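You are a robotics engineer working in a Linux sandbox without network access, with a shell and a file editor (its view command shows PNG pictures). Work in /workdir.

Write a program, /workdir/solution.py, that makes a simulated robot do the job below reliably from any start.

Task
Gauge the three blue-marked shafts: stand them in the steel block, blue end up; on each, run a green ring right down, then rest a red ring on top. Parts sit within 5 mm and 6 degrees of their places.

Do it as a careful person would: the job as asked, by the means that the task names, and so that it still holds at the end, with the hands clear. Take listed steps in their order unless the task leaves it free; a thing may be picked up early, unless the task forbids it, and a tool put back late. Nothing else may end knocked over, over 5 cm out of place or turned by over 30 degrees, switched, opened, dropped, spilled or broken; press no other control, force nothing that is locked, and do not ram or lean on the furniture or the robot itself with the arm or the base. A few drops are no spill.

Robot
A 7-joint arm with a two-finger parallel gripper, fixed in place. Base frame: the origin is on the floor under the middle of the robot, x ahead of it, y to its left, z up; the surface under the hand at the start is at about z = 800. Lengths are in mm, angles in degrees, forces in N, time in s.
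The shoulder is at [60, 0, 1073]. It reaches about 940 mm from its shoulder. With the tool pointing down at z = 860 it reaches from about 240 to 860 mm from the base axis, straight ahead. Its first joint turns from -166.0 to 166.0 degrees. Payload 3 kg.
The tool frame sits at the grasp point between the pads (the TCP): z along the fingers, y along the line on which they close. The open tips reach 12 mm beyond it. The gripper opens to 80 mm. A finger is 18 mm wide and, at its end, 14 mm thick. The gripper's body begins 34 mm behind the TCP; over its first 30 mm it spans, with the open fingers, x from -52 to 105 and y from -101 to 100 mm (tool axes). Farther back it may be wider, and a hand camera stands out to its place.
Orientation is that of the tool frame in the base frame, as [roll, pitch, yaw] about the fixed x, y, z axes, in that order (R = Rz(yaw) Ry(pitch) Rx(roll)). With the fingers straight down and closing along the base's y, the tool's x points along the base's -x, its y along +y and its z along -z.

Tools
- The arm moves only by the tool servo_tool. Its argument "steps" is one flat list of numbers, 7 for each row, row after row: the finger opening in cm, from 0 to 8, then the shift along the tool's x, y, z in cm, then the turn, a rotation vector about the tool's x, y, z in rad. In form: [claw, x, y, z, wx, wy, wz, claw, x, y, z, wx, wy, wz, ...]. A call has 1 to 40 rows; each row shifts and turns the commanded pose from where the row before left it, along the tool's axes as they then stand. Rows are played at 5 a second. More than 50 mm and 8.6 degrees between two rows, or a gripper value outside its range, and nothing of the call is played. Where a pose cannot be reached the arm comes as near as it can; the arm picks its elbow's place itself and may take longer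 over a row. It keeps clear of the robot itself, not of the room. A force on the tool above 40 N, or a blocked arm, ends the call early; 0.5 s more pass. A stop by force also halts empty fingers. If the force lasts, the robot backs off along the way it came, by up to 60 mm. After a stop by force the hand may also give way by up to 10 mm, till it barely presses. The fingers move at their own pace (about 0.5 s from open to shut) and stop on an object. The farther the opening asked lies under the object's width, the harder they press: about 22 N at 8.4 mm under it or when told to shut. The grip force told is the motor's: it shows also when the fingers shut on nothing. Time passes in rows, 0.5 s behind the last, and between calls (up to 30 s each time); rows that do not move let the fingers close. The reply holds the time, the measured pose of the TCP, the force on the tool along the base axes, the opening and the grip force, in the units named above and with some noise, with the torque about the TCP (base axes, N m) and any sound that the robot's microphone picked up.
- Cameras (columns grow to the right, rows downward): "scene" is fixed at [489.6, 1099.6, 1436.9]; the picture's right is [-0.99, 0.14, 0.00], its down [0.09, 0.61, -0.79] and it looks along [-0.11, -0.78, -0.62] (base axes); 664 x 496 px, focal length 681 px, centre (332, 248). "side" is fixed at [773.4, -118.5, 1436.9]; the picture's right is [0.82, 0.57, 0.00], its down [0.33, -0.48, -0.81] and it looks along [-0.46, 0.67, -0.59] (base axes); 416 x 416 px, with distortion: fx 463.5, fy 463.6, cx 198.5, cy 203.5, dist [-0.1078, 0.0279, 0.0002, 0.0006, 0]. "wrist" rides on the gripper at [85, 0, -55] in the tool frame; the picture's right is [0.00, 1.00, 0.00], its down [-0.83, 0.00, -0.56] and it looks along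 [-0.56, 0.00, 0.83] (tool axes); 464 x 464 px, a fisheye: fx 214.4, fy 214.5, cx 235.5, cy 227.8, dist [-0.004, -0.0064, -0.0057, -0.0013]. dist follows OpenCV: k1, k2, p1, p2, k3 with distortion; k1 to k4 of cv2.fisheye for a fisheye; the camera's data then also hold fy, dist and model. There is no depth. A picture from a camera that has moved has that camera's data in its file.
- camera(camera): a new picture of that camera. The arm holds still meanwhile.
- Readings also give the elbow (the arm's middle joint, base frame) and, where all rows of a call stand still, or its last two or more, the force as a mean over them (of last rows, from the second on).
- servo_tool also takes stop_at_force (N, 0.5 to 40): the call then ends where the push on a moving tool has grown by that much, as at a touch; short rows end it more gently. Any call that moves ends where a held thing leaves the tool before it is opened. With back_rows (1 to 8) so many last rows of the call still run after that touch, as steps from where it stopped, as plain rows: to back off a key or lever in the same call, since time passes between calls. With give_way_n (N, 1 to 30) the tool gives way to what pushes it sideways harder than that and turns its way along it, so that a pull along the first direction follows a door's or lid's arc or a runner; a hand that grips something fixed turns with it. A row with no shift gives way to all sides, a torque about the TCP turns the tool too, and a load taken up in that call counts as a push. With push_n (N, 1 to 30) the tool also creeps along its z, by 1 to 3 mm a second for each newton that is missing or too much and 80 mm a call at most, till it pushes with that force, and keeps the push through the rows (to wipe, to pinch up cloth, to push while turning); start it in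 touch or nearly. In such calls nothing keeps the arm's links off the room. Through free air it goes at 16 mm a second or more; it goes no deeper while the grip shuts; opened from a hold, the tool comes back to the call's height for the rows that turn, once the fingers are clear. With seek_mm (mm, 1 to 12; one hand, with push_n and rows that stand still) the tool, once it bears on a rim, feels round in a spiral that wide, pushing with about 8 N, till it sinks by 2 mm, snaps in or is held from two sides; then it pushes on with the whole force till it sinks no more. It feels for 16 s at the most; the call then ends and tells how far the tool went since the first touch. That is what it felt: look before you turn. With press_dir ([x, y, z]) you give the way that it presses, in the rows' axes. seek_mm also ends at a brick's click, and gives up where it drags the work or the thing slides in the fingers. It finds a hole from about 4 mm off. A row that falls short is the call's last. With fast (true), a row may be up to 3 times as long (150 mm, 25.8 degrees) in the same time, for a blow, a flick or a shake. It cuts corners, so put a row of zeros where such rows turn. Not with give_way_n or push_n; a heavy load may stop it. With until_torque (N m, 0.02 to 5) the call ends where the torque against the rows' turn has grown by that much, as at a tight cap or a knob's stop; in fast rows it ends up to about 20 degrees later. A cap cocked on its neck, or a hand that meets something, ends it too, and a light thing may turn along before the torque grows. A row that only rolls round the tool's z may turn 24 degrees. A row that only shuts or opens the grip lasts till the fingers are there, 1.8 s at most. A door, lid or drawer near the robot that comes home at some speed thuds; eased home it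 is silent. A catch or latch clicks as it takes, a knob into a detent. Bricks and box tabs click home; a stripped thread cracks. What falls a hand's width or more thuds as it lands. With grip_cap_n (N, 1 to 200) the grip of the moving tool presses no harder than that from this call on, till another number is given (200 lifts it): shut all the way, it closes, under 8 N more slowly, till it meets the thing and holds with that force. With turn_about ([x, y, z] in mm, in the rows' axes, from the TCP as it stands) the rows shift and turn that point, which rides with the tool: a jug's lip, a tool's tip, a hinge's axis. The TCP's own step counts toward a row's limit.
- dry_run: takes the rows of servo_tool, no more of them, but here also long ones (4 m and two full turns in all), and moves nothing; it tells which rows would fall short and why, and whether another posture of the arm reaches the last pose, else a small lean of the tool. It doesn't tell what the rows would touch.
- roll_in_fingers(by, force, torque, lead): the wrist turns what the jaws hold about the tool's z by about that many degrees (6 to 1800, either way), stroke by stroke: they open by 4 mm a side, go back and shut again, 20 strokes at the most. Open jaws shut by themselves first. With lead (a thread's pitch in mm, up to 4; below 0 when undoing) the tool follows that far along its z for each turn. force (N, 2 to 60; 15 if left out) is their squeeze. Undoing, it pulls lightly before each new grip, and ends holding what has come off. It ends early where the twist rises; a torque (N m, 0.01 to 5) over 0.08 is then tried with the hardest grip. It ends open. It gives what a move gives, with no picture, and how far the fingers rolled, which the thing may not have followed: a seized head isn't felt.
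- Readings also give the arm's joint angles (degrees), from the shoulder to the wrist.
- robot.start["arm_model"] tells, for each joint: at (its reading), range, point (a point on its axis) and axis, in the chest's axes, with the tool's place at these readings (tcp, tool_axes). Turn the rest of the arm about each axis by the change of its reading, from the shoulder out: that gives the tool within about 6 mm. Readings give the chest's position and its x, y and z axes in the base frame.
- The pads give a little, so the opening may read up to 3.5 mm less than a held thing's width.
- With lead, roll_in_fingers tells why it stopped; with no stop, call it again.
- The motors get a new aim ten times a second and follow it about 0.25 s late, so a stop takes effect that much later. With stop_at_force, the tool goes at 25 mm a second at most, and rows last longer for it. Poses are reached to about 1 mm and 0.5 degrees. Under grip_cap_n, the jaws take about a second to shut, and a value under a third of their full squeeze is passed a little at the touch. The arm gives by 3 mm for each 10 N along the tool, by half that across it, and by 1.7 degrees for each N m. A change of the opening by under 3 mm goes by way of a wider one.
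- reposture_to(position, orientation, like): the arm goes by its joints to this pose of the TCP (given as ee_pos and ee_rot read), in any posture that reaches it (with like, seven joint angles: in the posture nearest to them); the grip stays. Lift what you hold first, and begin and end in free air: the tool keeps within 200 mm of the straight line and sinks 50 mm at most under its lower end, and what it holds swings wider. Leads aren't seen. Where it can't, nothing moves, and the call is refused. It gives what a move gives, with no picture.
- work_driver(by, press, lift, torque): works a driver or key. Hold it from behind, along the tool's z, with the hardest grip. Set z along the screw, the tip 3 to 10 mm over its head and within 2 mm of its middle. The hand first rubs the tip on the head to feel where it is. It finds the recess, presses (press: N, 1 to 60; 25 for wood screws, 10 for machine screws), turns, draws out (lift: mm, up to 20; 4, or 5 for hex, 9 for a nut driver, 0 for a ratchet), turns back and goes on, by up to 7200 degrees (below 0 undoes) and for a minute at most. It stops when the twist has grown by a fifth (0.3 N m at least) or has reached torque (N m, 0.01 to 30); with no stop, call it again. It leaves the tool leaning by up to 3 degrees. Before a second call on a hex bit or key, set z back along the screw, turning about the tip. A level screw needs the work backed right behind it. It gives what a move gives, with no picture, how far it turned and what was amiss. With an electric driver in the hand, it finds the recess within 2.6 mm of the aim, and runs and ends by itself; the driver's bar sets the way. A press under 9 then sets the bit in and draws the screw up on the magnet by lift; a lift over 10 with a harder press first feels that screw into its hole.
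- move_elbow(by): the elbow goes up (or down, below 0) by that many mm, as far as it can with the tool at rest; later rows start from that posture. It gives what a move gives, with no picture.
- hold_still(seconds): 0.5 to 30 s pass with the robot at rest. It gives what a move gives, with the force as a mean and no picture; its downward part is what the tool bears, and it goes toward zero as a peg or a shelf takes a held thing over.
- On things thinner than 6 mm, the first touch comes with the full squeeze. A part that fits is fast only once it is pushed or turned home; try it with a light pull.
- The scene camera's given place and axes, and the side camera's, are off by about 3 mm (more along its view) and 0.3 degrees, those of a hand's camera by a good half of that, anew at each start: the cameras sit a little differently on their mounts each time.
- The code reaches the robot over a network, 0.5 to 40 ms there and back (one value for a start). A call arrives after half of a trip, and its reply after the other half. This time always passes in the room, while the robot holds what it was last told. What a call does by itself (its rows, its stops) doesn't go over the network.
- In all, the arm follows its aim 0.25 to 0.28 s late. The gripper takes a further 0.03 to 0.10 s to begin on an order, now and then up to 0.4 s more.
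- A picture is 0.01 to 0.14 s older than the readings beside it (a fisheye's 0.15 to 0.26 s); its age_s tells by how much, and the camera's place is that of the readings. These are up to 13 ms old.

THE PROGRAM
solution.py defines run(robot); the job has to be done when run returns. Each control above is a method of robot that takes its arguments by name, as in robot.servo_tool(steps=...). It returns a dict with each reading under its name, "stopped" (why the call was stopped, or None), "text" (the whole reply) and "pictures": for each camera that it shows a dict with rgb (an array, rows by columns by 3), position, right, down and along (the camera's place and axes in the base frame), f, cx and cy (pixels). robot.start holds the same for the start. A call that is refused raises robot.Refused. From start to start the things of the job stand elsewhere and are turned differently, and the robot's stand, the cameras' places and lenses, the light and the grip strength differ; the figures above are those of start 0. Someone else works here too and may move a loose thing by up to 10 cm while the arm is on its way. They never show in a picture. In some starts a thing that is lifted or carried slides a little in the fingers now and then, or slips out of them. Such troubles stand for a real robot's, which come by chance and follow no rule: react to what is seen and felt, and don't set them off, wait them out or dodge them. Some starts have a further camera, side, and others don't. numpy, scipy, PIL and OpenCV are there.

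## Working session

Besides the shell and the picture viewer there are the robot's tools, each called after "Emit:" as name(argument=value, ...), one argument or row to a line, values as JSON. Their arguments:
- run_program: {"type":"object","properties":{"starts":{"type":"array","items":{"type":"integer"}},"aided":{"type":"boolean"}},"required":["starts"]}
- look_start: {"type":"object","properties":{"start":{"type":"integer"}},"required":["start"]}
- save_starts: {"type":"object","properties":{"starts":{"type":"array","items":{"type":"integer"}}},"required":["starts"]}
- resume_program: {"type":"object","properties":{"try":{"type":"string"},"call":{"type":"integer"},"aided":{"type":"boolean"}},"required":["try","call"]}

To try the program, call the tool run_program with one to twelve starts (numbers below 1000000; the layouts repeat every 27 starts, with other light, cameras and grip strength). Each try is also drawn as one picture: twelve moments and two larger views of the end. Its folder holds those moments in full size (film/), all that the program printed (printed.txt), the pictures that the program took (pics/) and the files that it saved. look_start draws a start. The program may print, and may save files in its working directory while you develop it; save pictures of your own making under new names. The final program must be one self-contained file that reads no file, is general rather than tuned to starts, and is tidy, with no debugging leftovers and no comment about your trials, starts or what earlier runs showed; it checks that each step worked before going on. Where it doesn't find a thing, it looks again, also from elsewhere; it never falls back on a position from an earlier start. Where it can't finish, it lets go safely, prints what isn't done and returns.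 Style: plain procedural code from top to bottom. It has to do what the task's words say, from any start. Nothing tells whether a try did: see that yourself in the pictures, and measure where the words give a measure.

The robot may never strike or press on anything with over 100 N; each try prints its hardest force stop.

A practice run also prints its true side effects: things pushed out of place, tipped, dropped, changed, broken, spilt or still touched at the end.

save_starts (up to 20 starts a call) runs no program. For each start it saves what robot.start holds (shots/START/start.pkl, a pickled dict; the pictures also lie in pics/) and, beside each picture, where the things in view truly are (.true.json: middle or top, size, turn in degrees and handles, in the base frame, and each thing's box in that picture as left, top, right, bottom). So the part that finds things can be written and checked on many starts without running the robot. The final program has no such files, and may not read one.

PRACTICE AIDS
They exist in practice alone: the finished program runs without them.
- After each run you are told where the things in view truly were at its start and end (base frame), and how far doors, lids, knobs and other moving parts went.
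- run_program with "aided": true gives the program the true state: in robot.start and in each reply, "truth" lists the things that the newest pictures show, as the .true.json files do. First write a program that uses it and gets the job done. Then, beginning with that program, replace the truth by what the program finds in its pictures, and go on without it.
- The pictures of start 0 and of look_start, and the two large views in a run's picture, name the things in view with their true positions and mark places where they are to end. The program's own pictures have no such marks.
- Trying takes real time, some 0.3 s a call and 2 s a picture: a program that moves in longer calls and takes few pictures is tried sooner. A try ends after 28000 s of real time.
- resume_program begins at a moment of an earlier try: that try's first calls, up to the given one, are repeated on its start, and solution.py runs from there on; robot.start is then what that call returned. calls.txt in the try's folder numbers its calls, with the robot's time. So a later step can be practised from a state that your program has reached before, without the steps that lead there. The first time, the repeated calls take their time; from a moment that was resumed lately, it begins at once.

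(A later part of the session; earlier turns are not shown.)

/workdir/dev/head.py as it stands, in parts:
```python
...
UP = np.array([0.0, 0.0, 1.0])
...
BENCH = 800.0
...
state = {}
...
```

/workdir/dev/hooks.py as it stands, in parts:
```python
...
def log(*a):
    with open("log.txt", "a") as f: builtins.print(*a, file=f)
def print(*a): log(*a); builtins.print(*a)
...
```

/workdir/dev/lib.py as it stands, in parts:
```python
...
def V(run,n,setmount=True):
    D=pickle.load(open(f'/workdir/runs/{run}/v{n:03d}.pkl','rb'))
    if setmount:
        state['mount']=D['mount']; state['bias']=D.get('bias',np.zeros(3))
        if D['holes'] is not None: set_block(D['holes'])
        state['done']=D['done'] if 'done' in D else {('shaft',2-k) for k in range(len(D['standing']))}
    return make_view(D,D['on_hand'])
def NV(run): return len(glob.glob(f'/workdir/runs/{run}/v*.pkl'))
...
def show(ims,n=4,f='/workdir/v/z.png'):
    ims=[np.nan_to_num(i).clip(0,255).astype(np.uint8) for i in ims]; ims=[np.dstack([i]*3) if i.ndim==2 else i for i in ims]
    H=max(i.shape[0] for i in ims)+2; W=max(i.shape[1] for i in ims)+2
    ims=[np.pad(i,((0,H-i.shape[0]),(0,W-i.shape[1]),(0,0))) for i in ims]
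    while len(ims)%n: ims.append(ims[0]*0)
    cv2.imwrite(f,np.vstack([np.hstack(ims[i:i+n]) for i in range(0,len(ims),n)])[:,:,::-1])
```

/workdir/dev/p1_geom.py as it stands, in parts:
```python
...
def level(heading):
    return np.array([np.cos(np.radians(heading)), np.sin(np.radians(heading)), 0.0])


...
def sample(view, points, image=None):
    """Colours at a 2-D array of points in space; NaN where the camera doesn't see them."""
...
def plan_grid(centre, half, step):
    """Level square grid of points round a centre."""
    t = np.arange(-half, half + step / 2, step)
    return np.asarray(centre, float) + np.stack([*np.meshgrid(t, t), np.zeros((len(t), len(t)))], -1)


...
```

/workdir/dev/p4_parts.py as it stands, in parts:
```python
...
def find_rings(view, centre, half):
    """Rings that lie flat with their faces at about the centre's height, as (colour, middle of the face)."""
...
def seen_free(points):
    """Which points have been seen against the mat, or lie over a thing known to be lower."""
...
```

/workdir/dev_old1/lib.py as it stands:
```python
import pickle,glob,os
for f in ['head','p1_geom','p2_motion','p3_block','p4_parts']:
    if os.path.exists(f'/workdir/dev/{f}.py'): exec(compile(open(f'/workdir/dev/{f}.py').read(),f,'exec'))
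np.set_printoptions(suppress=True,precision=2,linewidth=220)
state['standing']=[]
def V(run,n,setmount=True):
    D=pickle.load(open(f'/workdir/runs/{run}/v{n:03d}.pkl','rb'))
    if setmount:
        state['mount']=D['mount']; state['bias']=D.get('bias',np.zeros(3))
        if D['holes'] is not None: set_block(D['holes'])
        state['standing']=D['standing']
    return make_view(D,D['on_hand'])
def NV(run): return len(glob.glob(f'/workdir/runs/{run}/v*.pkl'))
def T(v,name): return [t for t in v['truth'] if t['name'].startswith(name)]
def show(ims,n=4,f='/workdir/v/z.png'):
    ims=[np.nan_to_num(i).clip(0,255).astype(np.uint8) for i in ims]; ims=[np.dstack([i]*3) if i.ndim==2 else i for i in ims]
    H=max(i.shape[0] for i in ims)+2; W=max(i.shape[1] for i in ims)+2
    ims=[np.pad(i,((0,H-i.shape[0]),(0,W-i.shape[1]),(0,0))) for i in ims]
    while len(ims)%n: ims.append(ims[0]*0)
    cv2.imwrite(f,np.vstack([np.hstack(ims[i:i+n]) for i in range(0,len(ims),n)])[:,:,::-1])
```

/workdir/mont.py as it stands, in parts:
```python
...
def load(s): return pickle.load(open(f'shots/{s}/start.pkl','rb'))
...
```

```bash
cd /workdir && grep -B6 "no longer" runs/030_start66/log.txt | grep -E "pic|grasp|   ring|Setb" | cut -c1-150 | head -30; python3 - <<'EOF'
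exec(open('/workdir/dev/lib.py').read())
ims=[]
for n in range(NV('030_start66')):
    v=V('030_start66',n)
    if v['who']=='take_ring' and np.linalg.norm(v['p'][:2]-[425,753])<20:
        ims.append(v['img']); 
        face=np.array([425,753,810.]); ims.append(cv2.resize(np.nan_to_num(sample(v,plan_grid(face,40,0.5))),(464,464)))
        print(n,find_rings(v,face,40))
show(ims[:2]+ims[4:6],2)
EOF
```

```text
[pic 53 wrist measure_ring]
   ring [426.59 753.12 807.88] 0.022607555337585357
   ring grasp [421.89 751.3  815.98  15.51  27.  ] 18.07379523106414
[pic 54 wrist take_ring]
Setback: the green ring is no longer where it was
[pic 59 wrist measure_ring]
   ring [425.23 752.18 809.69] 0.15766487673878093
   ring grasp [421.9  751.3  815.98  15.51  27.  ] 18.083709375932273
[pic 60 wrist take_ring]
Setback: the green ring is no longer where it was
[pic 72 wrist measure_ring]
   ring [426.4  753.13 808.21] 0.031147428438770608
   ring grasp [421.94 751.48 815.98  15.52  27.  ] 18.205747613188397
[pic 73 wrist take_ring]
Setback: the green ring is no longer where it was
[pic 76 wrist measure_ring]
   ring [424.   751.58 811.3 ] 0.08804224307881585
   ring grasp [421.88 751.56 815.98  15.52  27.  ] 18.1764756070485
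[pic 77 wrist take_ring]
Setback: the green ring is no longer where it was
[pic 80 wrist measure_ring]
   ring [425.51 752.39 809.19] 0.09807859548419126
   ring grasp [421.77 751.26 815.98  15.52  27.  ] 17.945264000569708
[pic 81 wrist take_ring]
Setback: the green ring is no longer where it was
[pic 84 wrist measure_ring]
   ring [423.56 750.73 811.9 ] 0.626464643214353
   ring grasp [420.07 749.76 818.37  15.57  27.  ] 14.615122530519956
[pic 85 wrist take_ring]
Setback: the green ring is no longer where it was
54 []
60 []
73 [('green', array([424., 753., 810.]))]
77 [('green', array([424., 752., 810.]))]
81 [('green', array([424., 753., 810.]))]
85 []
89 [('green', array([424., 752., 810.]))]
98 []
```

View /workdir/v/z.png

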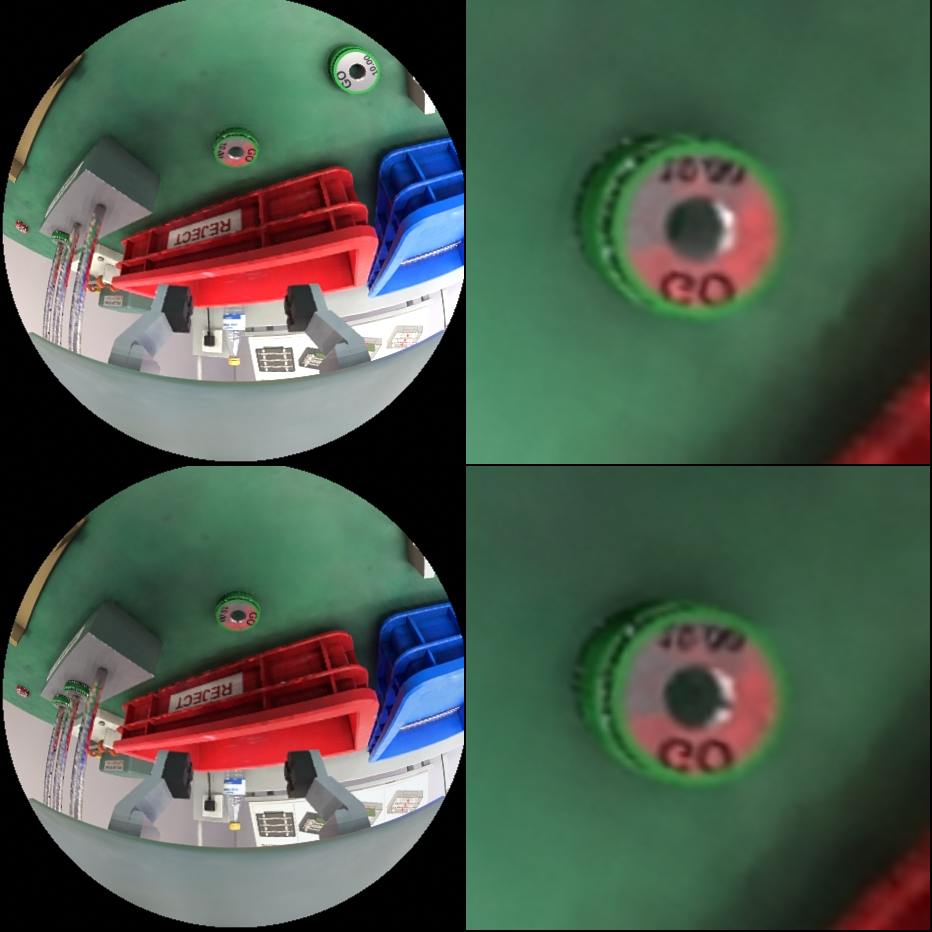

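```bash
cd /workdir && python3 - <<'EOF'
import json,glob,numpy as np
for s in (0,8,17):
    seen={}
    for f in glob.glob(f'shots/{s}/pics/*.true.json')+glob.glob(f'shots/{s}/*.true.json'):
        D=json.load(open(f)); D=D if isinstance(D,list) else D.get('things',D)
        for t in D: seen[t['name']+str(t.get('centre'))]=t
    b=[t for t in seen.values() if t['name']=='gauge block']
    print('start',s)
    for t in seen.values():
        if 'ring' not in t['name'] and 'marked' not in t['name']: print('  ',{k:t[k] for k in t if k in('name','centre','size','yaw','foot_top_z')})
exec(open('/workdir/dev/lib.py').read())
ims=[]
for n in range(NV('030_start62')):
    v=V('030_start62',n)
    if v['who'] in('lookout','measure_ring','take_ring') and len(ims)<6: ims.append(v['img']); print(n,v['who'],v['p'])
show(ims,3)
EOF
```

```text
start 0
   {'name': 'long shaft rest', 'centre': [447.0, 450.0, 811.0], 'size': [164.0, 116.0, 23.0], 'yaw': -44.0, 'foot_top_z': [800.0, 823.0]}
   {'name': 'gauge block', 'centre': [515.0, 543.0, 819.0], 'size': [176.0, 64.0, 38.0], 'yaw': -45.0, 'foot_top_z': [800.0, 838.0]}
   {'name': 'stiff lot tag', 'centre': [131.0, 711.0, 834.0], 'size': [85.0, 3.0, 58.0], 'yaw': -45.0, 'foot_top_z': [805.0, 863.0]}
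   {'name': 'notched comb', 'centre': [284.0, 741.0, 811.0], 'size': [11.0, 123.0, 22.0], 'yaw': -45.0, 'foot_top_z': [800.0, 822.0]}
   {'name': 'tag stand', 'centre': [131.0, 711.0, 810.0], 'size': [60.0, 32.0, 20.0], 'yaw': -45.0, 'foot_top_z': [800.0, 820.0]}
start 8
   {'name': 'long shaft rest', 'centre': [503.0, 353.0, 811.0], 'size': [164.0, 116.0, 23.0], 'yaw': -46.0, 'foot_top_z': [800.0, 823.0]}
start 17
   {'name': 'stiff lot tag', 'centre': [545.0, 310.0, 834.0], 'size': [85.0, 3.0, 58.0], 'yaw': -90.0, 'foot_top_z': [805.0, 863.0]}
   {'name': 'tag stand', 'centre': [545.0, 310.0, 810.0], 'size': [60.0, 32.0, 20.0], 'yaw': -90.0, 'foot_top_z': [800.0, 820.0]}
   {'name': 'notched comb', 'centre': [670.0, 266.0, 811.0], 'size': [11.0, 123.0, 22.0], 'yaw': -90.0, 'foot_top_z': [800.0, 822.0]}
   {'name': 'notched comb', 'centre': [675.0, 309.0, 811.0], 'size': [11.0, 123.0, 22.0], 'yaw': -90.0, 'foot_top_z': [800.0, 822.0]}
   {'name': 'notched comb', 'centre': [675.0, 223.0, 811.0], 'size': [11.0, 123.0, 22.0], 'yaw': -90.0, 'foot_top_z': [800.0, 822.0]}
   {'name': 'notched comb', 'centre': [670.0, 352.0, 811.0], 'size': [11.0, 123.0, 22.0], 'yaw': -90.0, 'foot_top_z': [800.0, 822.0]}
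   {'name': 'grey tote', 'centre': [671.0, 480.0, 826.0], 'size': [176.0, 139.0, 52.0], 'yaw': -90.0, 'foot_top_z': [800.0, 852.0]}
6 lookout [ 492.3  382.  1009.6]
7 measure_ring [714.9 424.2 934.7]
8 measure_ring [747.9 366.4 934.4]
9 take_ring [728.8 396.5 915.2]
10 lookout [ 490.8  382.4 1012.1]
11 measure_ring [713.8 425.1 934. ]
```

View /workdir/v/z.png

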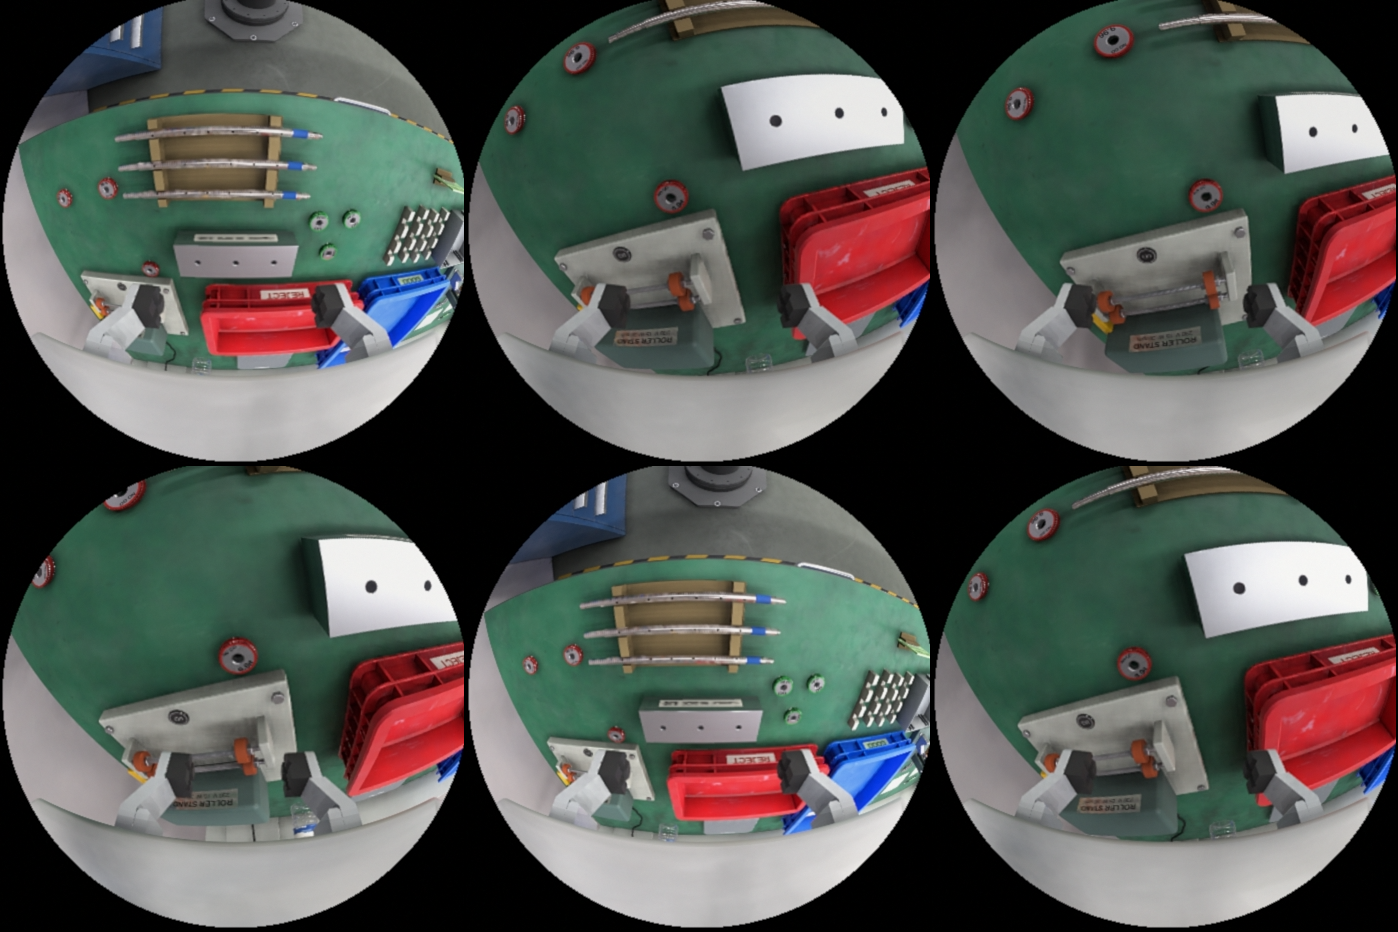

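```bash
cd /workdir && python3 - <<'EOF'
exec(open('/workdir/dev/lib.py').read())
seen={}
for run in ('030_start62','030_start66'):
  for n in range(6,NV(run)):
    v=V(run,n)
    for t in v['truth'] or []:
        d=np.array(t['centre'])-state['holes'][1]
        key=(t['name'],int(round(d@level(state['normal'])/10)),int(round(d@state['along']/10)))
        if 'ring' not in t['name'] and 'marked' not in t['name'] and np.linalg.norm(d)<600: seen[key]=(t['name'],round(d@level(state['normal'])),round(d@state['along']),t['size'],t['foot_top_z'],t['yaw'])
for k in sorted(seen): print(seen[k])
import json
print('rings per layout (forward,aside)')
EOF
cat dev/lay.py dev/t_lay2.py | head -40
```

```text
import pickle,json,glob,numpy as np
B={0:(515,543),1:(515,614),2:(515,543),3:(479,578),4:(479,508),5:(621,437),6:(585,472),7:(479,437),8:(585,472),9:(515,614),10:(621,508),11:(550,366),12:(515,614),13:(479,578),14:(585,543),15:(585,402),16:(621,508),17:(698,-80),18:(515,543),19:(479,508),20:(621,508),21:(444,543),22:(515,614),23:(515,472),24:(585,614),25:(550,508),26:(444,472)}
for s in range(27):
    th={}
    for ss in (s,s+27):
      for f in glob.glob(f'shots/{ss}/pics/*.true.json'):
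        for t in json.load(open(f))['things']: th[(t['name'],tuple(t['centre']))]=t
      if ss==s: th0=dict(th)
    a=np.radians(0 if s==17 else 45); u=np.array([np.cos(a),np.sin(a)]); v=np.array([-u[1],u[0]]); b=np.array(B[s])
    def rel(n): return [(int((t['centre'][:2]-b)@u),int((t['centre'][:2]-b)@v)) for k,t in th0.items() if k[0]==n]
    yaw=[int(t['yaw']-np.degrees(a)+90) for k,t in th0.items() if k[0]=='blue-marked shaft']
    print(s,'blk',int(b@u),int(b@v),'sh',sorted(rel('blue-marked shaft'))[::-1],yaw[:1],'G',rel('green ring gauge'),'R',rel('red ring gauge'), len(th)-len(th0))
__name__='x'
exec(open('/workdir/dev/t_lay.py').read())
for s in range(27):
    c,u,v,clutter=setup(s); th=things(s); rs=[]
    pts=np.vstack([obstacles([0,1,2]),clutter])
    for t in th:
        if 'ring' in t['name']:
            m=np.array(t['centre']); d=np.linalg.norm((state['holes']-m)[:,:2],axis=1).min()
            if d>140: continue
            best=[]
            for tilt in (-36,-27,-18,0,9,18,27):
                for turn in range(-105,196,15):
                    g=make_pose(m+10*UP,bearing(m)+turn,tilt); z=frame(*g[3:])[:,2]
                    h=g-[*(z*100),0,0]; h2=g-[*(z*170),0,0]
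                    if arm_at(g)[4]>700: continue
                    path=list(np.linspace(g,h2,7))+[at_height(h2,k) for k in (1000,1030)]
                    best.append((int(clearance([within_reach(q) for q in path],pts,46)),tilt,turn))
            pos=[b for b in best if b[1]>=0]
            if max(pos)[0]<22: rs.append('%s d%d pos%s any%s n%d'%(t['name'][0],d,max(pos),max(best),sum(b[0]>12 for b in best)))
    if rs: print(s,rs)Traceback (most recent call last):
  File "<stdin>", line 9, in <module>
KeyError: 'size'
```

```bash
cd /workdir && python3 - <<'EOF'
exec(open('/workdir/dev/lib.py').read())
seen={}
for run in ('030_start62','030_start66'):
  for n in range(6,NV(run)):
    v=V(run,n)
    for t in v['truth'] or []:
        d=np.array(t['centre'])-state['holes'][1]
        key=(t['name'],int(round(d@level(state['normal'])/10)),int(round(d@state['along']/10)))
        if 'ring' not in t['name'] and 'marked' not in t['name'] and np.linalg.norm(d)<600: seen[key]=(t['name'],round(d@level(state['normal'])),round(d@state['along']),t.get('size'),t.get('foot_top_z'),t.get('yaw'))
for k in sorted(seen): print(seen[k])
EOF
python3 dev/lay.py; sed -n 1,25p dev/t_lay.py
```

```text
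('digital scale tare button', 356, 36, None, None, None)
('driven roller', 151, -230, None, None, None)
('gauge block', 0, -1, [176.0, 64.0, 38.0], [800.0, 838.0], -45.0)
('idle roller', 124, -230, None, None, None)
('long shaft rest', -145, 46, [164.0, 116.0, 23.0], [800.0, 823.0], -46.0)
('long shaft rest', -139, -27, [164.0, 116.0, 23.0], [800.0, 823.0], -46.0)
('notched comb', -28, 346, [11.0, 123.0, 22.0], [800.0, 822.0], -45.0)
('notched comb', -29, 432, [11.0, 123.0, 22.0], [800.0, 822.0], -45.0)
('notched comb', -23, 303, [11.0, 123.0, 22.0], [800.0, 822.0], -45.0)
('notched comb', -24, 389, [11.0, 123.0, 22.0], [800.0, 822.0], -45.0)
('power key of the roller stand', 95, -230, None, None, None)
('reject crate', 171, 90, [300.0, 190.0, 75.0], [800.0, 875.0], -45.0)
('right bench drawer', -57, 250, None, None, None)
('stiff lot tag', -154, 389, [85.0, 3.0, 58.0], [805.0, 863.0], -45.0)
('tag stand', -154, 389, [60.0, 32.0, 20.0], [800.0, 820.0], -45.0)
0 blk 748 19 sh [(-74, -19), (-113, -17), (-153, -16)] [1] G [(-51, 207), (-121, 205), (-202, 215)] R [(-57, -149), (-72, 101), (36, -183)] 2
1 blk 798 70 sh [(-88, -2), (-128, 0), (-168, 2)] [0] G [(-12, 137), (-124, -179), (-164, 290)] R [(-100, -311), (-50, -194), (19, -158)] 5
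2 blk 748 19 sh [(-88, 30), (-127, 28), (-168, 28)] [4] G [(-36, 232), (-118, 189), (-19, 146)] R [(-79, -214), (-20, -204), (-110, -285)] 9
3 blk 747 70 sh [(-97, -2), (-137, -4), (-177, -4)] [5] G [(-26, 150), (-80, 173), (-65, 236)] R [(-2, -146), (28, -239), (-94, -263)] 0
4 blk 697 20 sh [(-88, -2), (-127, 0), (-168, 1)] [0] G [(-82, 219), (-154, 181), (29, 190)] R [(-208, 168), (-154, -182), (-7, -181)] 0
5 blk 748 -130 sh [(-96, 21), (-137, 24), (-177, 26)] [0] G [(-84, 190), (-50, -200), (13, 207)] R [(-123, -167), (-116, -267), (12, -160)] 0
6 blk 747 -79 sh [(-86, -2), (-127, 0), (-167, 2)] [0] G [(-113, 258), (-178, 169), (34, 167)] R [(28, -178), (-50, -222), (-159, -220)] 0
7 blk 647 -29 sh [(-108, -86), (-147, -84), (-188, -82)] [0] G [(-95, 85), (-82, 168), (-123, 241)] R [(-110, -319), (-15, -149), (43, -149)] 1
8 blk 747 -79 sh [(-102, -28), (-142, -26), (-182, -24)] [-1] G [(-56, 182), (9, 156), (-51, 125)] R [(-100, -295), (-110, -190), (51, -156)] 6
9 blk 798 70 sh [(-75, -6), (-115, -8), (-156, -10)] [5] G [(-178, 170), (-58, 161), (3, 204)] R [(-77, -176), (27, -143), (-42, -285)] 3
10 blk 798 -79 sh [(-89, 1), (-129, -2), (-168, -4)] [7] G [(14, 253), (-13, 174), (-16, 124)] R [(-116, -239), (-21, -209), (-19, -301)] 2
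11 blk 647 -130 sh [(-103, -15), (-142, -15), (-183, -16)] [3] G [(-112, 183), (-44, 243), (25, 172)] R [(-37, -214), (-6, -304), (-152, -231)] 1
12 blk 798 70 sh [(-106, 43), (-145, 46), (-185, 48)] [-1] G [(35, 161), (-79, 209), (6, 253)] R [(-160, -259), (18, -131), (-154, -127)] 0
13 blk 747 70 sh [(-98, -4), (-139, 0), (-178, 2)] [-2] G [(-81, 218), (-145, 220), (-6, 147)] R [(-22, -294), (-147, 122), (-13, -170)] 0
14 blk 797 -29 sh [(-87, -2), (-127, 0), (-167, 2)] [0] G [(-12, -140), (-33, 207), (42, 166)] R [(-22, -212), (-120, -261), (-89, -166)] 0
15 blk 697 -129 sh [(-94, -45), (-133, -44), (-173, -42)] [0] G [(-176, 222), (-14, 131), (14, 227)] R [(-42, -230), (-15, -142), (9, -250)] 0
16 blk 798 -79 sh [(-88, -2), (-128, 0), (-168, 2)] [0] G [(-28, 245), (-86, 179), (-154, 260)] R [(-171, -214), (28, -255), (-25, -214)] 0
17 blk 698 -80 sh [(-100, 24), (-140, 23), (-180, 22)] [4] G [(-6, 173), (-82, 209), (-22, 262)] R [(16, -149), (-41, -190), (-109, -230)] 0
18 blk 748 19 sh [(-114, 55), (-154, 56), (-194, 58)] [0] G [(7, 212), (19, 134), (-178, 231)] R [(-111, -108), (-164, -209), (22, -220)] 0
19 blk 697 20 sh [(-77, -3), (-117, -5), (-156, -8)] [7] G [(-137, 193), (-171, 255), (-38, 224)] R [(-63, -229), (19, -228), (-142, -187)] 0
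20 blk 798 -79 sh [(-87, 26), (-127, 23), (-168, 18)] [9] G [(29, 156), (-140, 208), (0, 262)] R [(-5, -274), (-33, -164), (-158, -244)] 0
21 blk 697 70 sh [(-82, -17), (-123, -14), (-162, -11)] [-2] G [(-62, -199), (-125, 162), (-88, 232)] R [(-11, -137), (-70, -280), (-154, -182)] 0
22 blk 798 70 sh [(-82, 46), (-120, 53), (-160, 60)] [-7] G [(-178, 248), (-82, 240), (23, 249)] R [(-112, -123), (-22, -154), (-159, -191)] 0
23 blk 697 -30 sh [(-88, 4), (-128, 4), (-168, 3)] [4] G [(-121, 197), (-103, 118), (-7, 204)] R [(-20, -166), (-81, -259), (-13, -226)] 0
24 blk 847 20 sh [(-93, -41), (-133, -37), (-173, -35)] [-1] G [(-75, 154), (-131, 219), (-180, 149)] R [(-53, -304), (21, -167), (-171, -154)] 0
25 blk 748 -29 sh [(-76, 73), (-115, 80), (-155, 87)] [-7] G [(-7, 130), (13, 236), (-42, 253)] R [(-130, 207), (33, -193), (13, -129)] 0
26 blk 647 19 sh [(-90, -9), (-129, 0), (-167, 10)] [-12] G [(-78, 185), (-190, 267), (12, 221)] R [(-127, -220), (33, 156), (-18, -142)] 0
exec(open('/workdir/dev/lib.py').read())
import json
B={0:(515,543),1:(515,614),2:(515,543),3:(479,578),4:(479,508),5:(621,437),6:(585,472),7:(479,437),8:(585,472),9:(515,614),10:(621,508),11:(550,366),12:(515,614),13:(479,578),14:(585,543),15:(585,402),16:(621,508),17:(698,-80),18:(515,543),19:(479,508),20:(621,508),21:(444,543),22:(515,614),23:(515,472),24:(585,614),25:(550,508),26:(444,472)}
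def things(s):
    th={}
    for f in glob.glob(f'/workdir/shots/{s}/pics/*.true.json'):
        for t in json.load(open(f))['things']: th[(t['name'],tuple(t['centre']))]=t
    return list(th.values())
def setup(s):
    a=0 if s==17 else 45; c=np.array([*B[s],838.]); set_block(c+np.outer([-1,0,1],level(a+90))*56); state['ringed']=False; state['standing']=[]
    u,v=level(a),level(a+90); P=[]
    for (u0,u1,v0,v1,z) in [(77,267,-60,240,875),(105,145,-290,-165,868),(150,230,-300,-160,890),(70,240,-325,-135,818)]:
        P+=[[*(c*[1,1,0]+x*u+y*v+z*UP),0] for x in np.linspace(u0,u1,5) for y in np.arange(v0,v1+1,15)]
    return c,u,v,np.array(P)
if __name__=='__main__':
  for s in range(27):
    c,u,v,clutter=setup(s); th=things(s); out=[]
    sh=sorted([t for t in th if t['name']=='blue-marked shaft'],key=lambda t:-np.array(t['centre'])@u)
    for k,t in enumerate(sh):
        g=make_pose(np.array(t['centre'])+UP,t['yaw']+180,-34)
        pts=obstacles([2,1,0][:k]); pts=pts[(pts[:,3]==6)|(pts[:,2]==0)]
        out.append(int(clearance([at_height(g,z) for z in range(822,1100,20)],pts,26)) if k else int(clearance([g],obstacles(),26)-10))
    rs=[]
    pts=np.vstack([obstacles([0,1,2]),clutter])
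    for t in th:
```

```bash
cd /workdir && cat > dev/t_hull.py <<'EOF'
exec(open('/workdir/dev/lib.py').read())
def upto(run,ring,k=0):
    state['views']=[]; state['blocked']=[]; c=0
    for n in range(NV(run)):
        v=V(run,n)
        if v['who']=='take_ring' and np.linalg.norm(v['p'][:2]-ring)<25:
            if c==k: break
            c+=1
        if v['on_hand']: state['views']=state['views'][-39:]+[v]
    state['low things']=[(state['holes'][1], state['along'], 90, 34)]
    return n
CASES=[('030_start60',(491,615)),('030_start61',(616,362)),('030_start62',(732,398)),('030_start64',(489,622)),('030_start66',(621,535)),('030_start66',(425,753))]
if __name__=='__main__':
    ims=[]
    for run,ring in CASES:
        n=upto(run,ring); print(run,n,len(state['views']))
        t=np.arange(-130,131,2.)
        g=np.array([*ring,0])+t[:,None,None]*level(state['normal'])-t[:,None]*state['along']*-1
        hs=np.arange(BENCH+3,BENCH+131,4)
        free=np.array([seen_free(g+h*UP) for h in hs])
        H=np.where(free.any(0),hs[free.argmax(0)],hs[-1])
        im=cv2.applyColorMap(((H-800)*1.9).astype(np.uint8),cv2.COLORMAP_JET)[:,:,::-1]
        ims.append(cv2.resize(im,None,fx=3,fy=3,interpolation=cv2.INTER_NEAREST))
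    show(ims,3)
EOF
python3 dev/t_hull.py
```

```text
030_start60 9 9
030_start61 14 14
030_start62 9 9
030_start64 29 29
030_start66 15 15
030_start66 54 40
```

View /workdir/v/z.png

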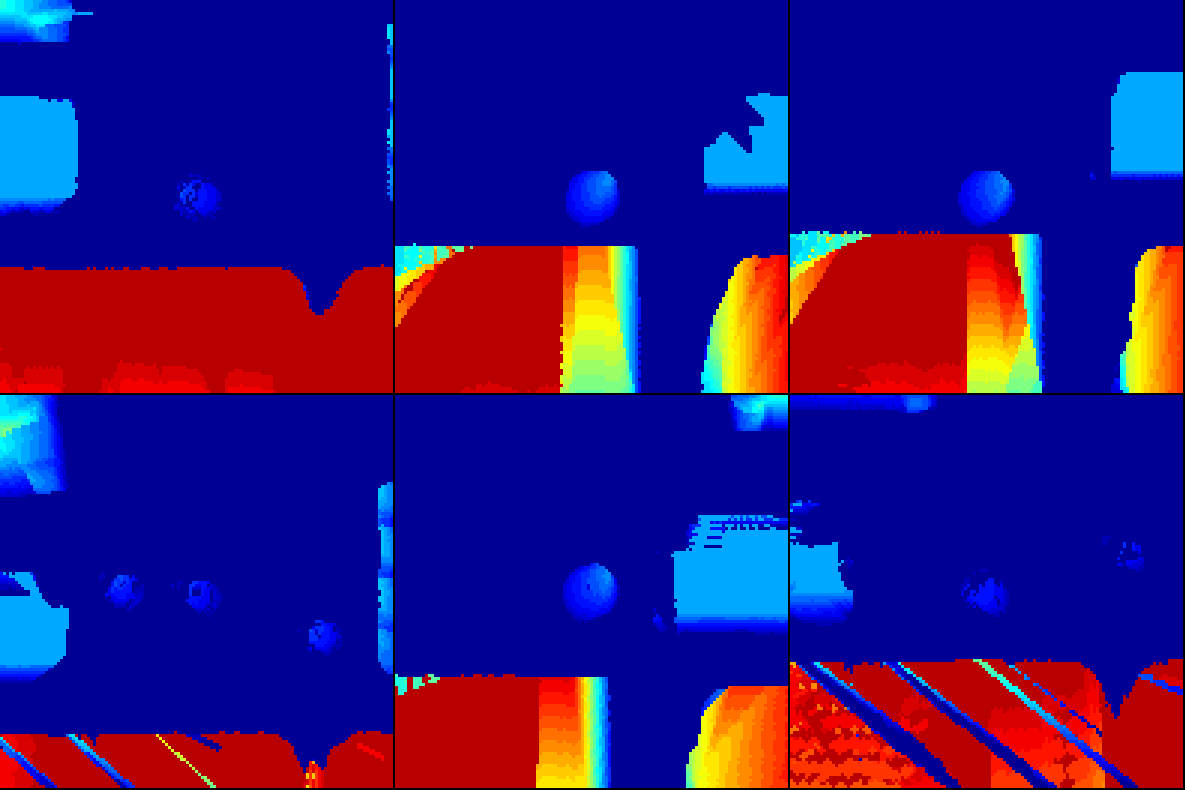

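```bash
cd /workdir && grep -E "^  t" runs/030_start65/log.txt | grep -E "run_down|rise|lookout|inspect|stand_shaft" | sed -e 's/F \[[^]]*\] gap [0-9.]*//; s/<gauge_shafts//' | cut -c1-140 | sed -n '3,48p'; python3 - <<'EOF'
import pickle
S=pickle.load(open('/workdir/shots/0/start.pkl','rb'))
print(S['arm_model'])
EOF
```

```text
  t60 c17 inspect<_run_code [ 465.4  282.9 1094.7   44.9   -0.2]  [35, -10, 0, 126, 0, 63, -9]  [('out of reach, approached as far as the ar
  t78 c28 follow<lift<pick_shaft<stand_shaft [489.4 282.  892.4 138.2 -34.4]  [44, 12, -3, 134, -53, 43, -54]  
  t86 c29 follow<glide<stand_shaft [ 511.8  402.5 1004.6   95.1   55.9]  [42, 9, -10, 125, 81, 49, -122]  
  t88 c31 shift<stand_shaft [511.3 402.3 969.   95.   56. ]  [46, 13, -14, 125, 85, 50, -127]  
  t92 c32 shift<work_down<seat_shaft<stand_shaft [509.9 402.9 961.8  95.   56.1]  [46, 14, -13, 125, 86, 50, -128] stopped in row 12: the fo
  t94 c33 shift<work_down<seat_shaft<stand_shaft [511.5 403.5 961.8  95.   55.9]  [45, 14, -13, 124, 86, 50, -128] stopped in row 9: the for
  t97 c34 shift<work_down<seat_shaft<stand_shaft [510.8 403.3 951.6  95.1  55.9]  [45, 15, -13, 124, 87, 50, -129]  
  t100 c35 shift<seat_shaft<stand_shaft [511.1 403.3 931.9  95.   56. ]  [45, 18, -12, 124, 89, 50, -132]  
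  t101 c36 shift<set_fingers<stand_shaft [511.1 403.4 931.9  95.   56. ]  [45, 18, -12, 124, 89, 50, -132]  
  t104 c37 follow<rise<stand_shaft [513.6 359.5 974.   95.   56. ]  [42, 10, -15, 128, 82, 52, -128]  
  t106 c38 follow<glide<rise<stand_shaft [ 515.9  358.7 1096.6   95.    55.9]  [41, -1, -14, 126, 69, 54, -111]  
  t109 c39 follow<glide<travel<lookout [ 464.3  280.9 1094.2   45.     0.1]  [28, -10, 6, 127, 1, 63, -11]  
  t110 c41 inspect<_run_code [ 464.4  281.  1094.4   45.     0.1]  [28, -10, 6, 127, 1, 63, -11]  [('out of reach, approached as far as the 
  t128 c52 follow<lift<pick_shaft<stand_shaft [460.9 253.8 891.5 138.4 -34.2]  [34, 6, 5, 141, -57, 41, -51]  
  t136 c53 follow<glide<stand_shaft [ 549.4  365.6 1002.9   95.2   55.9]  [30, 11, -3, 122, 76, 53, -122]  
  t138 c55 shift<stand_shaft [549.9 366.1 969.4  95.2  55.9]  [29, 15, -3, 121, 79, 52, -126]  
  t142 c56 shift<work_down<seat_shaft<stand_shaft [550.6 365.7 951.8  95.2  55.9]  [32, 17, -5, 121, 81, 53, -128]  
  t145 c57 shift<seat_shaft<stand_shaft [550.  365.5 932.   95.3  56.1]  [31, 19, -5, 121, 82, 52, -131]  
  t147 c58 shift<set_fingers<stand_shaft [550.  365.5 930.3  95.2  55.7]  [31, 20, -5, 121, 82, 52, -131]  
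  t149 c59 follow<rise<stand_shaft [553.4 321.2 975.6  95.2  55.7]  [29, 12, -7, 124, 76, 56, -127]  
  t151 c60 follow<glide<rise<stand_shaft [ 554.1  318.1 1095.3   95.2   55.6]  [28, 1, -8, 122, 66, 60, -113]  
  t154 c61 follow<glide<travel<lookout [ 465.4  284.1 1095.1   44.8    0.1]  [21, -10, 12, 126, 2, 63, -11]  
  t155 c63 inspect<_run_code [ 465.4  284.1 1095.1   44.9    0.1]  [21, -10, 12, 126, 2, 63, -11]  [('out of reach, approached as far as the
  t172 c74 follow<lift<pick_shaft<stand_shaft [432.5 226.7 892.1 138.  -34. ]  [22, 1, 16, 148, -59, 40, -49]  
  t180 c75 follow<glide<stand_shaft [ 590.6  326.  1003.6   95.    55.8]  [16, 14, 4, 117, 70, 56, -122]  
  t182 c77 shift<stand_shaft [590.7 325.5 969.1  95.   55.9]  [16, 18, 4, 117, 72, 54, -126]  
  t187 c78 shift<work_down<seat_shaft<stand_shaft [588.7 326.3 951.3  95.   55.8]  [19, 20, 1, 117, 74, 54, -128]  
  t189 c79 shift<seat_shaft<stand_shaft [589.3 325.6 932.   95.   55.9]  [18, 22, 2, 117, 76, 54, -130]  
  t191 c80 shift<set_fingers<stand_shaft [589.3 325.7 932.   95.1  55.9]  [18, 22, 2, 117, 76, 54, -130]  
  t193 c81 follow<rise<stand_shaft [591.9 281.6 974.1  95.   55.9]  [16, 16, 0, 119, 71, 59, -127]  
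  t195 c82 follow<glide<rise<stand_shaft [ 595.2  280.  1096.2   95.    56. ]  [15, 6, 0, 116, 64, 65, -113]  
  t199 c83 follow<glide<travel<lookout [ 464.   281.6 1094.6   45.2    0.1]  [13, -11, 20, 126, 4, 63, -13]  
  t200 c85 inspect<_run_code [ 464.1  281.6 1094.6   45.2    0.1]  [13, -11, 20, 126, 4, 63, -13]  [('out of reach, approached as far as the
  t245 c101 shift<set_fingers<run_down<place_ring [ 588.6  323.7 1053.7   63.8   26.6]  [17, 4, 12, 122, 25, 33, -53]  
  t249 c102 follow<run_down<place_ring [ 588.3  319.3 1052.4   80.    50. ]  [10, 5, 14, 123, 68, 40, -106]  
  t257 c103 follow<run_down<place_ring [588.7 320.4 877.1  80.   50.1]  [10, 25, 16, 120, 85, 33, -131]  
  t260 c106 follow<rise<place_ring [580.3 276.  921.9  80.1  50. ]  [7, 16, 14, 127, 81, 37, -128]  
  t262 c107 follow<glide<rise<place_ring [ 580.3  275.1 1096.3   80.1   50. ]  [6, -2, 13, 126, 64, 47, -103]  
  t266 c108 follow<glide<travel<lookout [ 464.9  282.5 1094.5   45.     0.1]  [0, -12, 32, 126, 7, 63, -15]  
  t267 c110 inspect<_run_code [ 464.9  282.5 1094.4   45.     0.2]  [0, -12, 32, 126, 7, 63, -15]  [('out of reach, approached as far as the
  t301 c126 shift<set_fingers<run_down<place_ring [ 551.   366.8 1051.4   44.8    0.1]  [-2, 15, 43, 105, -12, 63, 0]  
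  t305 c127 follow<run_down<place_ring [ 546.7  362.3 1048.1   45.2   49.8]  [-33, 18, 81, 133, 60, -15, -71]  
  t311 c128 follow<run_down<place_ring [545.7 361.8 912.   44.7  50.2]  [4, 28, 31, 139, 1, -33, -19]  [('out of reach, approached as far as
  t315 c131 follow<rise<place_ring [513.3 330.4 957.7  44.7  50.1]  [-5, 16, 38, 149, -6, -30, -10]  
  t317 c132 follow<glide<rise<place_ring [ 512.7  328.8 1093.1   44.9   50. ]  [-33, -2, 53, 128, -104, -20, 90]  
  t318 c133 follow<glide<travel<lookout [ 505.   321.4 1093.2   44.8   41.4]  [-73, -12, 92, 117, -125, -32, 118]  [('out of reach, approach
{'at': [63.52, -10.12, 1.17, 121.02, 0.22, 69.09, 64.58], 'range': [[-164.0, 164.0], [-99.0, 99.0], [-164.0, 164.0], [6.0, 174.0], [-164.0, 164.0], [-33.0, 179.0], [-209.0, 119.0]], 'point': [[60.0, 0.0, 0.0], [60.0, 0.0, 0.0], [35.2, -49.7, 311.1], [69.9, 23.7, 325.6], [236.2, 374.5, 265.7], [236.2, 374.5, 265.7], [274.0, 454.0, 158.7]], 'axis': [[0.0, 0.0, 1.0], [-0.8951, 0.4459, 0.0], [-0.0783, -0.1573, 0.9844], [-0.9039, 0.4278, -0.0036], [0.4008, 0.8438, -0.3568], [-0.9033, 0.4291, 0.0], [0.0001, 0.0001, -1.0]], 'slides': [False, False, False, False, False, False, False], 'tcp': [274.0, 454.0, 58.7], 'tool_axes': [[-1.0, -0.0001, -0.0001], [-0.0001, 1.0, 0.0001], [0.0001, 0.0001, -1.0]]}
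```

```bash
cd /workdir && cat kin.py | head -60; for s in 60 61 62 63 64 66 67; do python3 - <<EOF
import re,numpy as np
J=np.array([eval(re.search(r'gap [0-9.]+ (\[[^]]*\])',l).group(1)) for l in open('runs/030_start$s/log.txt') if l.startswith('  t')])
print($s,J.min(0),J.max(0))
EOF
done
```

```text
import pickle, numpy as np
from scipy.spatial.transform import Rotation as Rot
np.set_printoptions(suppress=True,precision=1,linewidth=200)
d=pickle.load(open('/workdir/shots/0/start.pkl','rb')); M=d['arm_model']
at=np.array(M['at']); rng=np.array(M['range']); P=np.array(M['point'])+[0,0,1073]; A=np.array(M['axis']); A/=np.linalg.norm(A,axis=1)[:,None]
T0=np.array(M['tcp'])+[0,0,1073]; R0=np.array(M['tool_axes']).T
def rod(a,t):
    K=np.array([[0,-a[2],a[1]],[a[2],0,-a[0]],[-a[1],a[0],0]]); return np.eye(3)+np.sin(t)*K+(1-np.cos(t))*K@K
def fk(q):
    R=np.eye(3); t=np.zeros(3); ps=[];ax=[]
    for i in range(7):
        ps.append(R@P[i]+t); ax.append(R@A[i])
        r=rod(A[i],np.radians(q[i]-at[i])); t=t+R@(P[i]-r@P[i]); R=R@r
    return R@T0+t,R@R0,np.array(ps),np.array(ax)
def ik(p,R,q,n=80,pull=0.05):
    q=np.array(q,float); mid=rng.mean(1); half=(rng[:,1]-rng[:,0])/2
    for k in range(n):
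        pp,RR,ps,ax=fk(q)
        e=np.r_[(p-pp)/300,Rot.from_matrix(R@RR.T).as_rotvec()]
        J=np.vstack([np.cross(ax,pp-ps).T/300,ax.T])
        Ji=J.T@np.linalg.inv(J@J.T+1e-3*np.eye(6))
        g=-((q-mid)/half)**7*(pull*10 if k<n-10 else 0)
        dq=Ji@e+(np.eye(7)-Ji@J)@g
        dq*=min(1,0.3/np.abs(dq).max())
        q=np.clip(q+np.degrees(dq),rng[:,0],rng[:,1])
    pp,RR,ps,ax=fk(q)
    return q,np.linalg.norm(p-pp)+300*np.linalg.norm(Rot.from_matrix(R@RR.T).as_rotvec()),ps
def frame(head,tilt):
    h=np.array([np.cos(np.radians(head)),np.sin(np.radians(head)),0]); t=np.radians(tilt); Z=np.array([0,0,1.])
    z=h*np.sin(t)-Z*np.cos(t); x=h*np.cos(t)+Z*np.sin(t)
    return np.c_[x,np.cross(z,x),z]
if __name__=='__main__':
    rs=np.random.RandomState(0)
    for blk in [(479,437),(515,543),(621,508)]:
      for head in [-45,0,45,90,135]:
        for z in [880,1080]:
            R=frame(head,85); best=[]
            for k in range(8):
                q0=rng[:,0]+(rng[:,1]-rng[:,0])*(0.2+0.6*rs.rand(7)); q0[0]=45+rs.randn()*30
                q,e,ps=ik(np.array([*blk,z]),R,q0)
                if e<1: best.append((np.minimum(q-rng[:,0],rng[:,1]-q).min(),q,ps))
            best=[b for b in best if b[2][3][2]>1000]
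            best.sort(key=lambda b:-b[0])
            for b in best[:1]: print(blk,head,z,'margin %.0f'%b[0],b[1],'elbow',b[2][3],'wrist',b[2][5])
            if not best: print(blk,head,z,'none')
60 [  -3  -17  -55   55  -70  -28 -201] [102  60  45 139  92 102 117]
61 [ -99  -54  -23   88 -142   -6 -180] [ 79  57 147 162  99  76  97]
62 [ -32  -37  -28   53 -109  -28 -140] [ 68  79  83 142  89  89 118]
63 [  21  -32  -54   56  -32  -21 -186] [111  63  29 138  85  81  90]
64 [  -3  -19  -22   55  -75  -22 -114] [ 70  58  49 142  71  81 113]
66 [   5  -29  -36   54  -36  -21 -193] [ 86  64  54 135  77  86  87]
67 [ -13  -26  -11   55 -128   -4 -122] [ 73  58  79 131  91  86 118]
```

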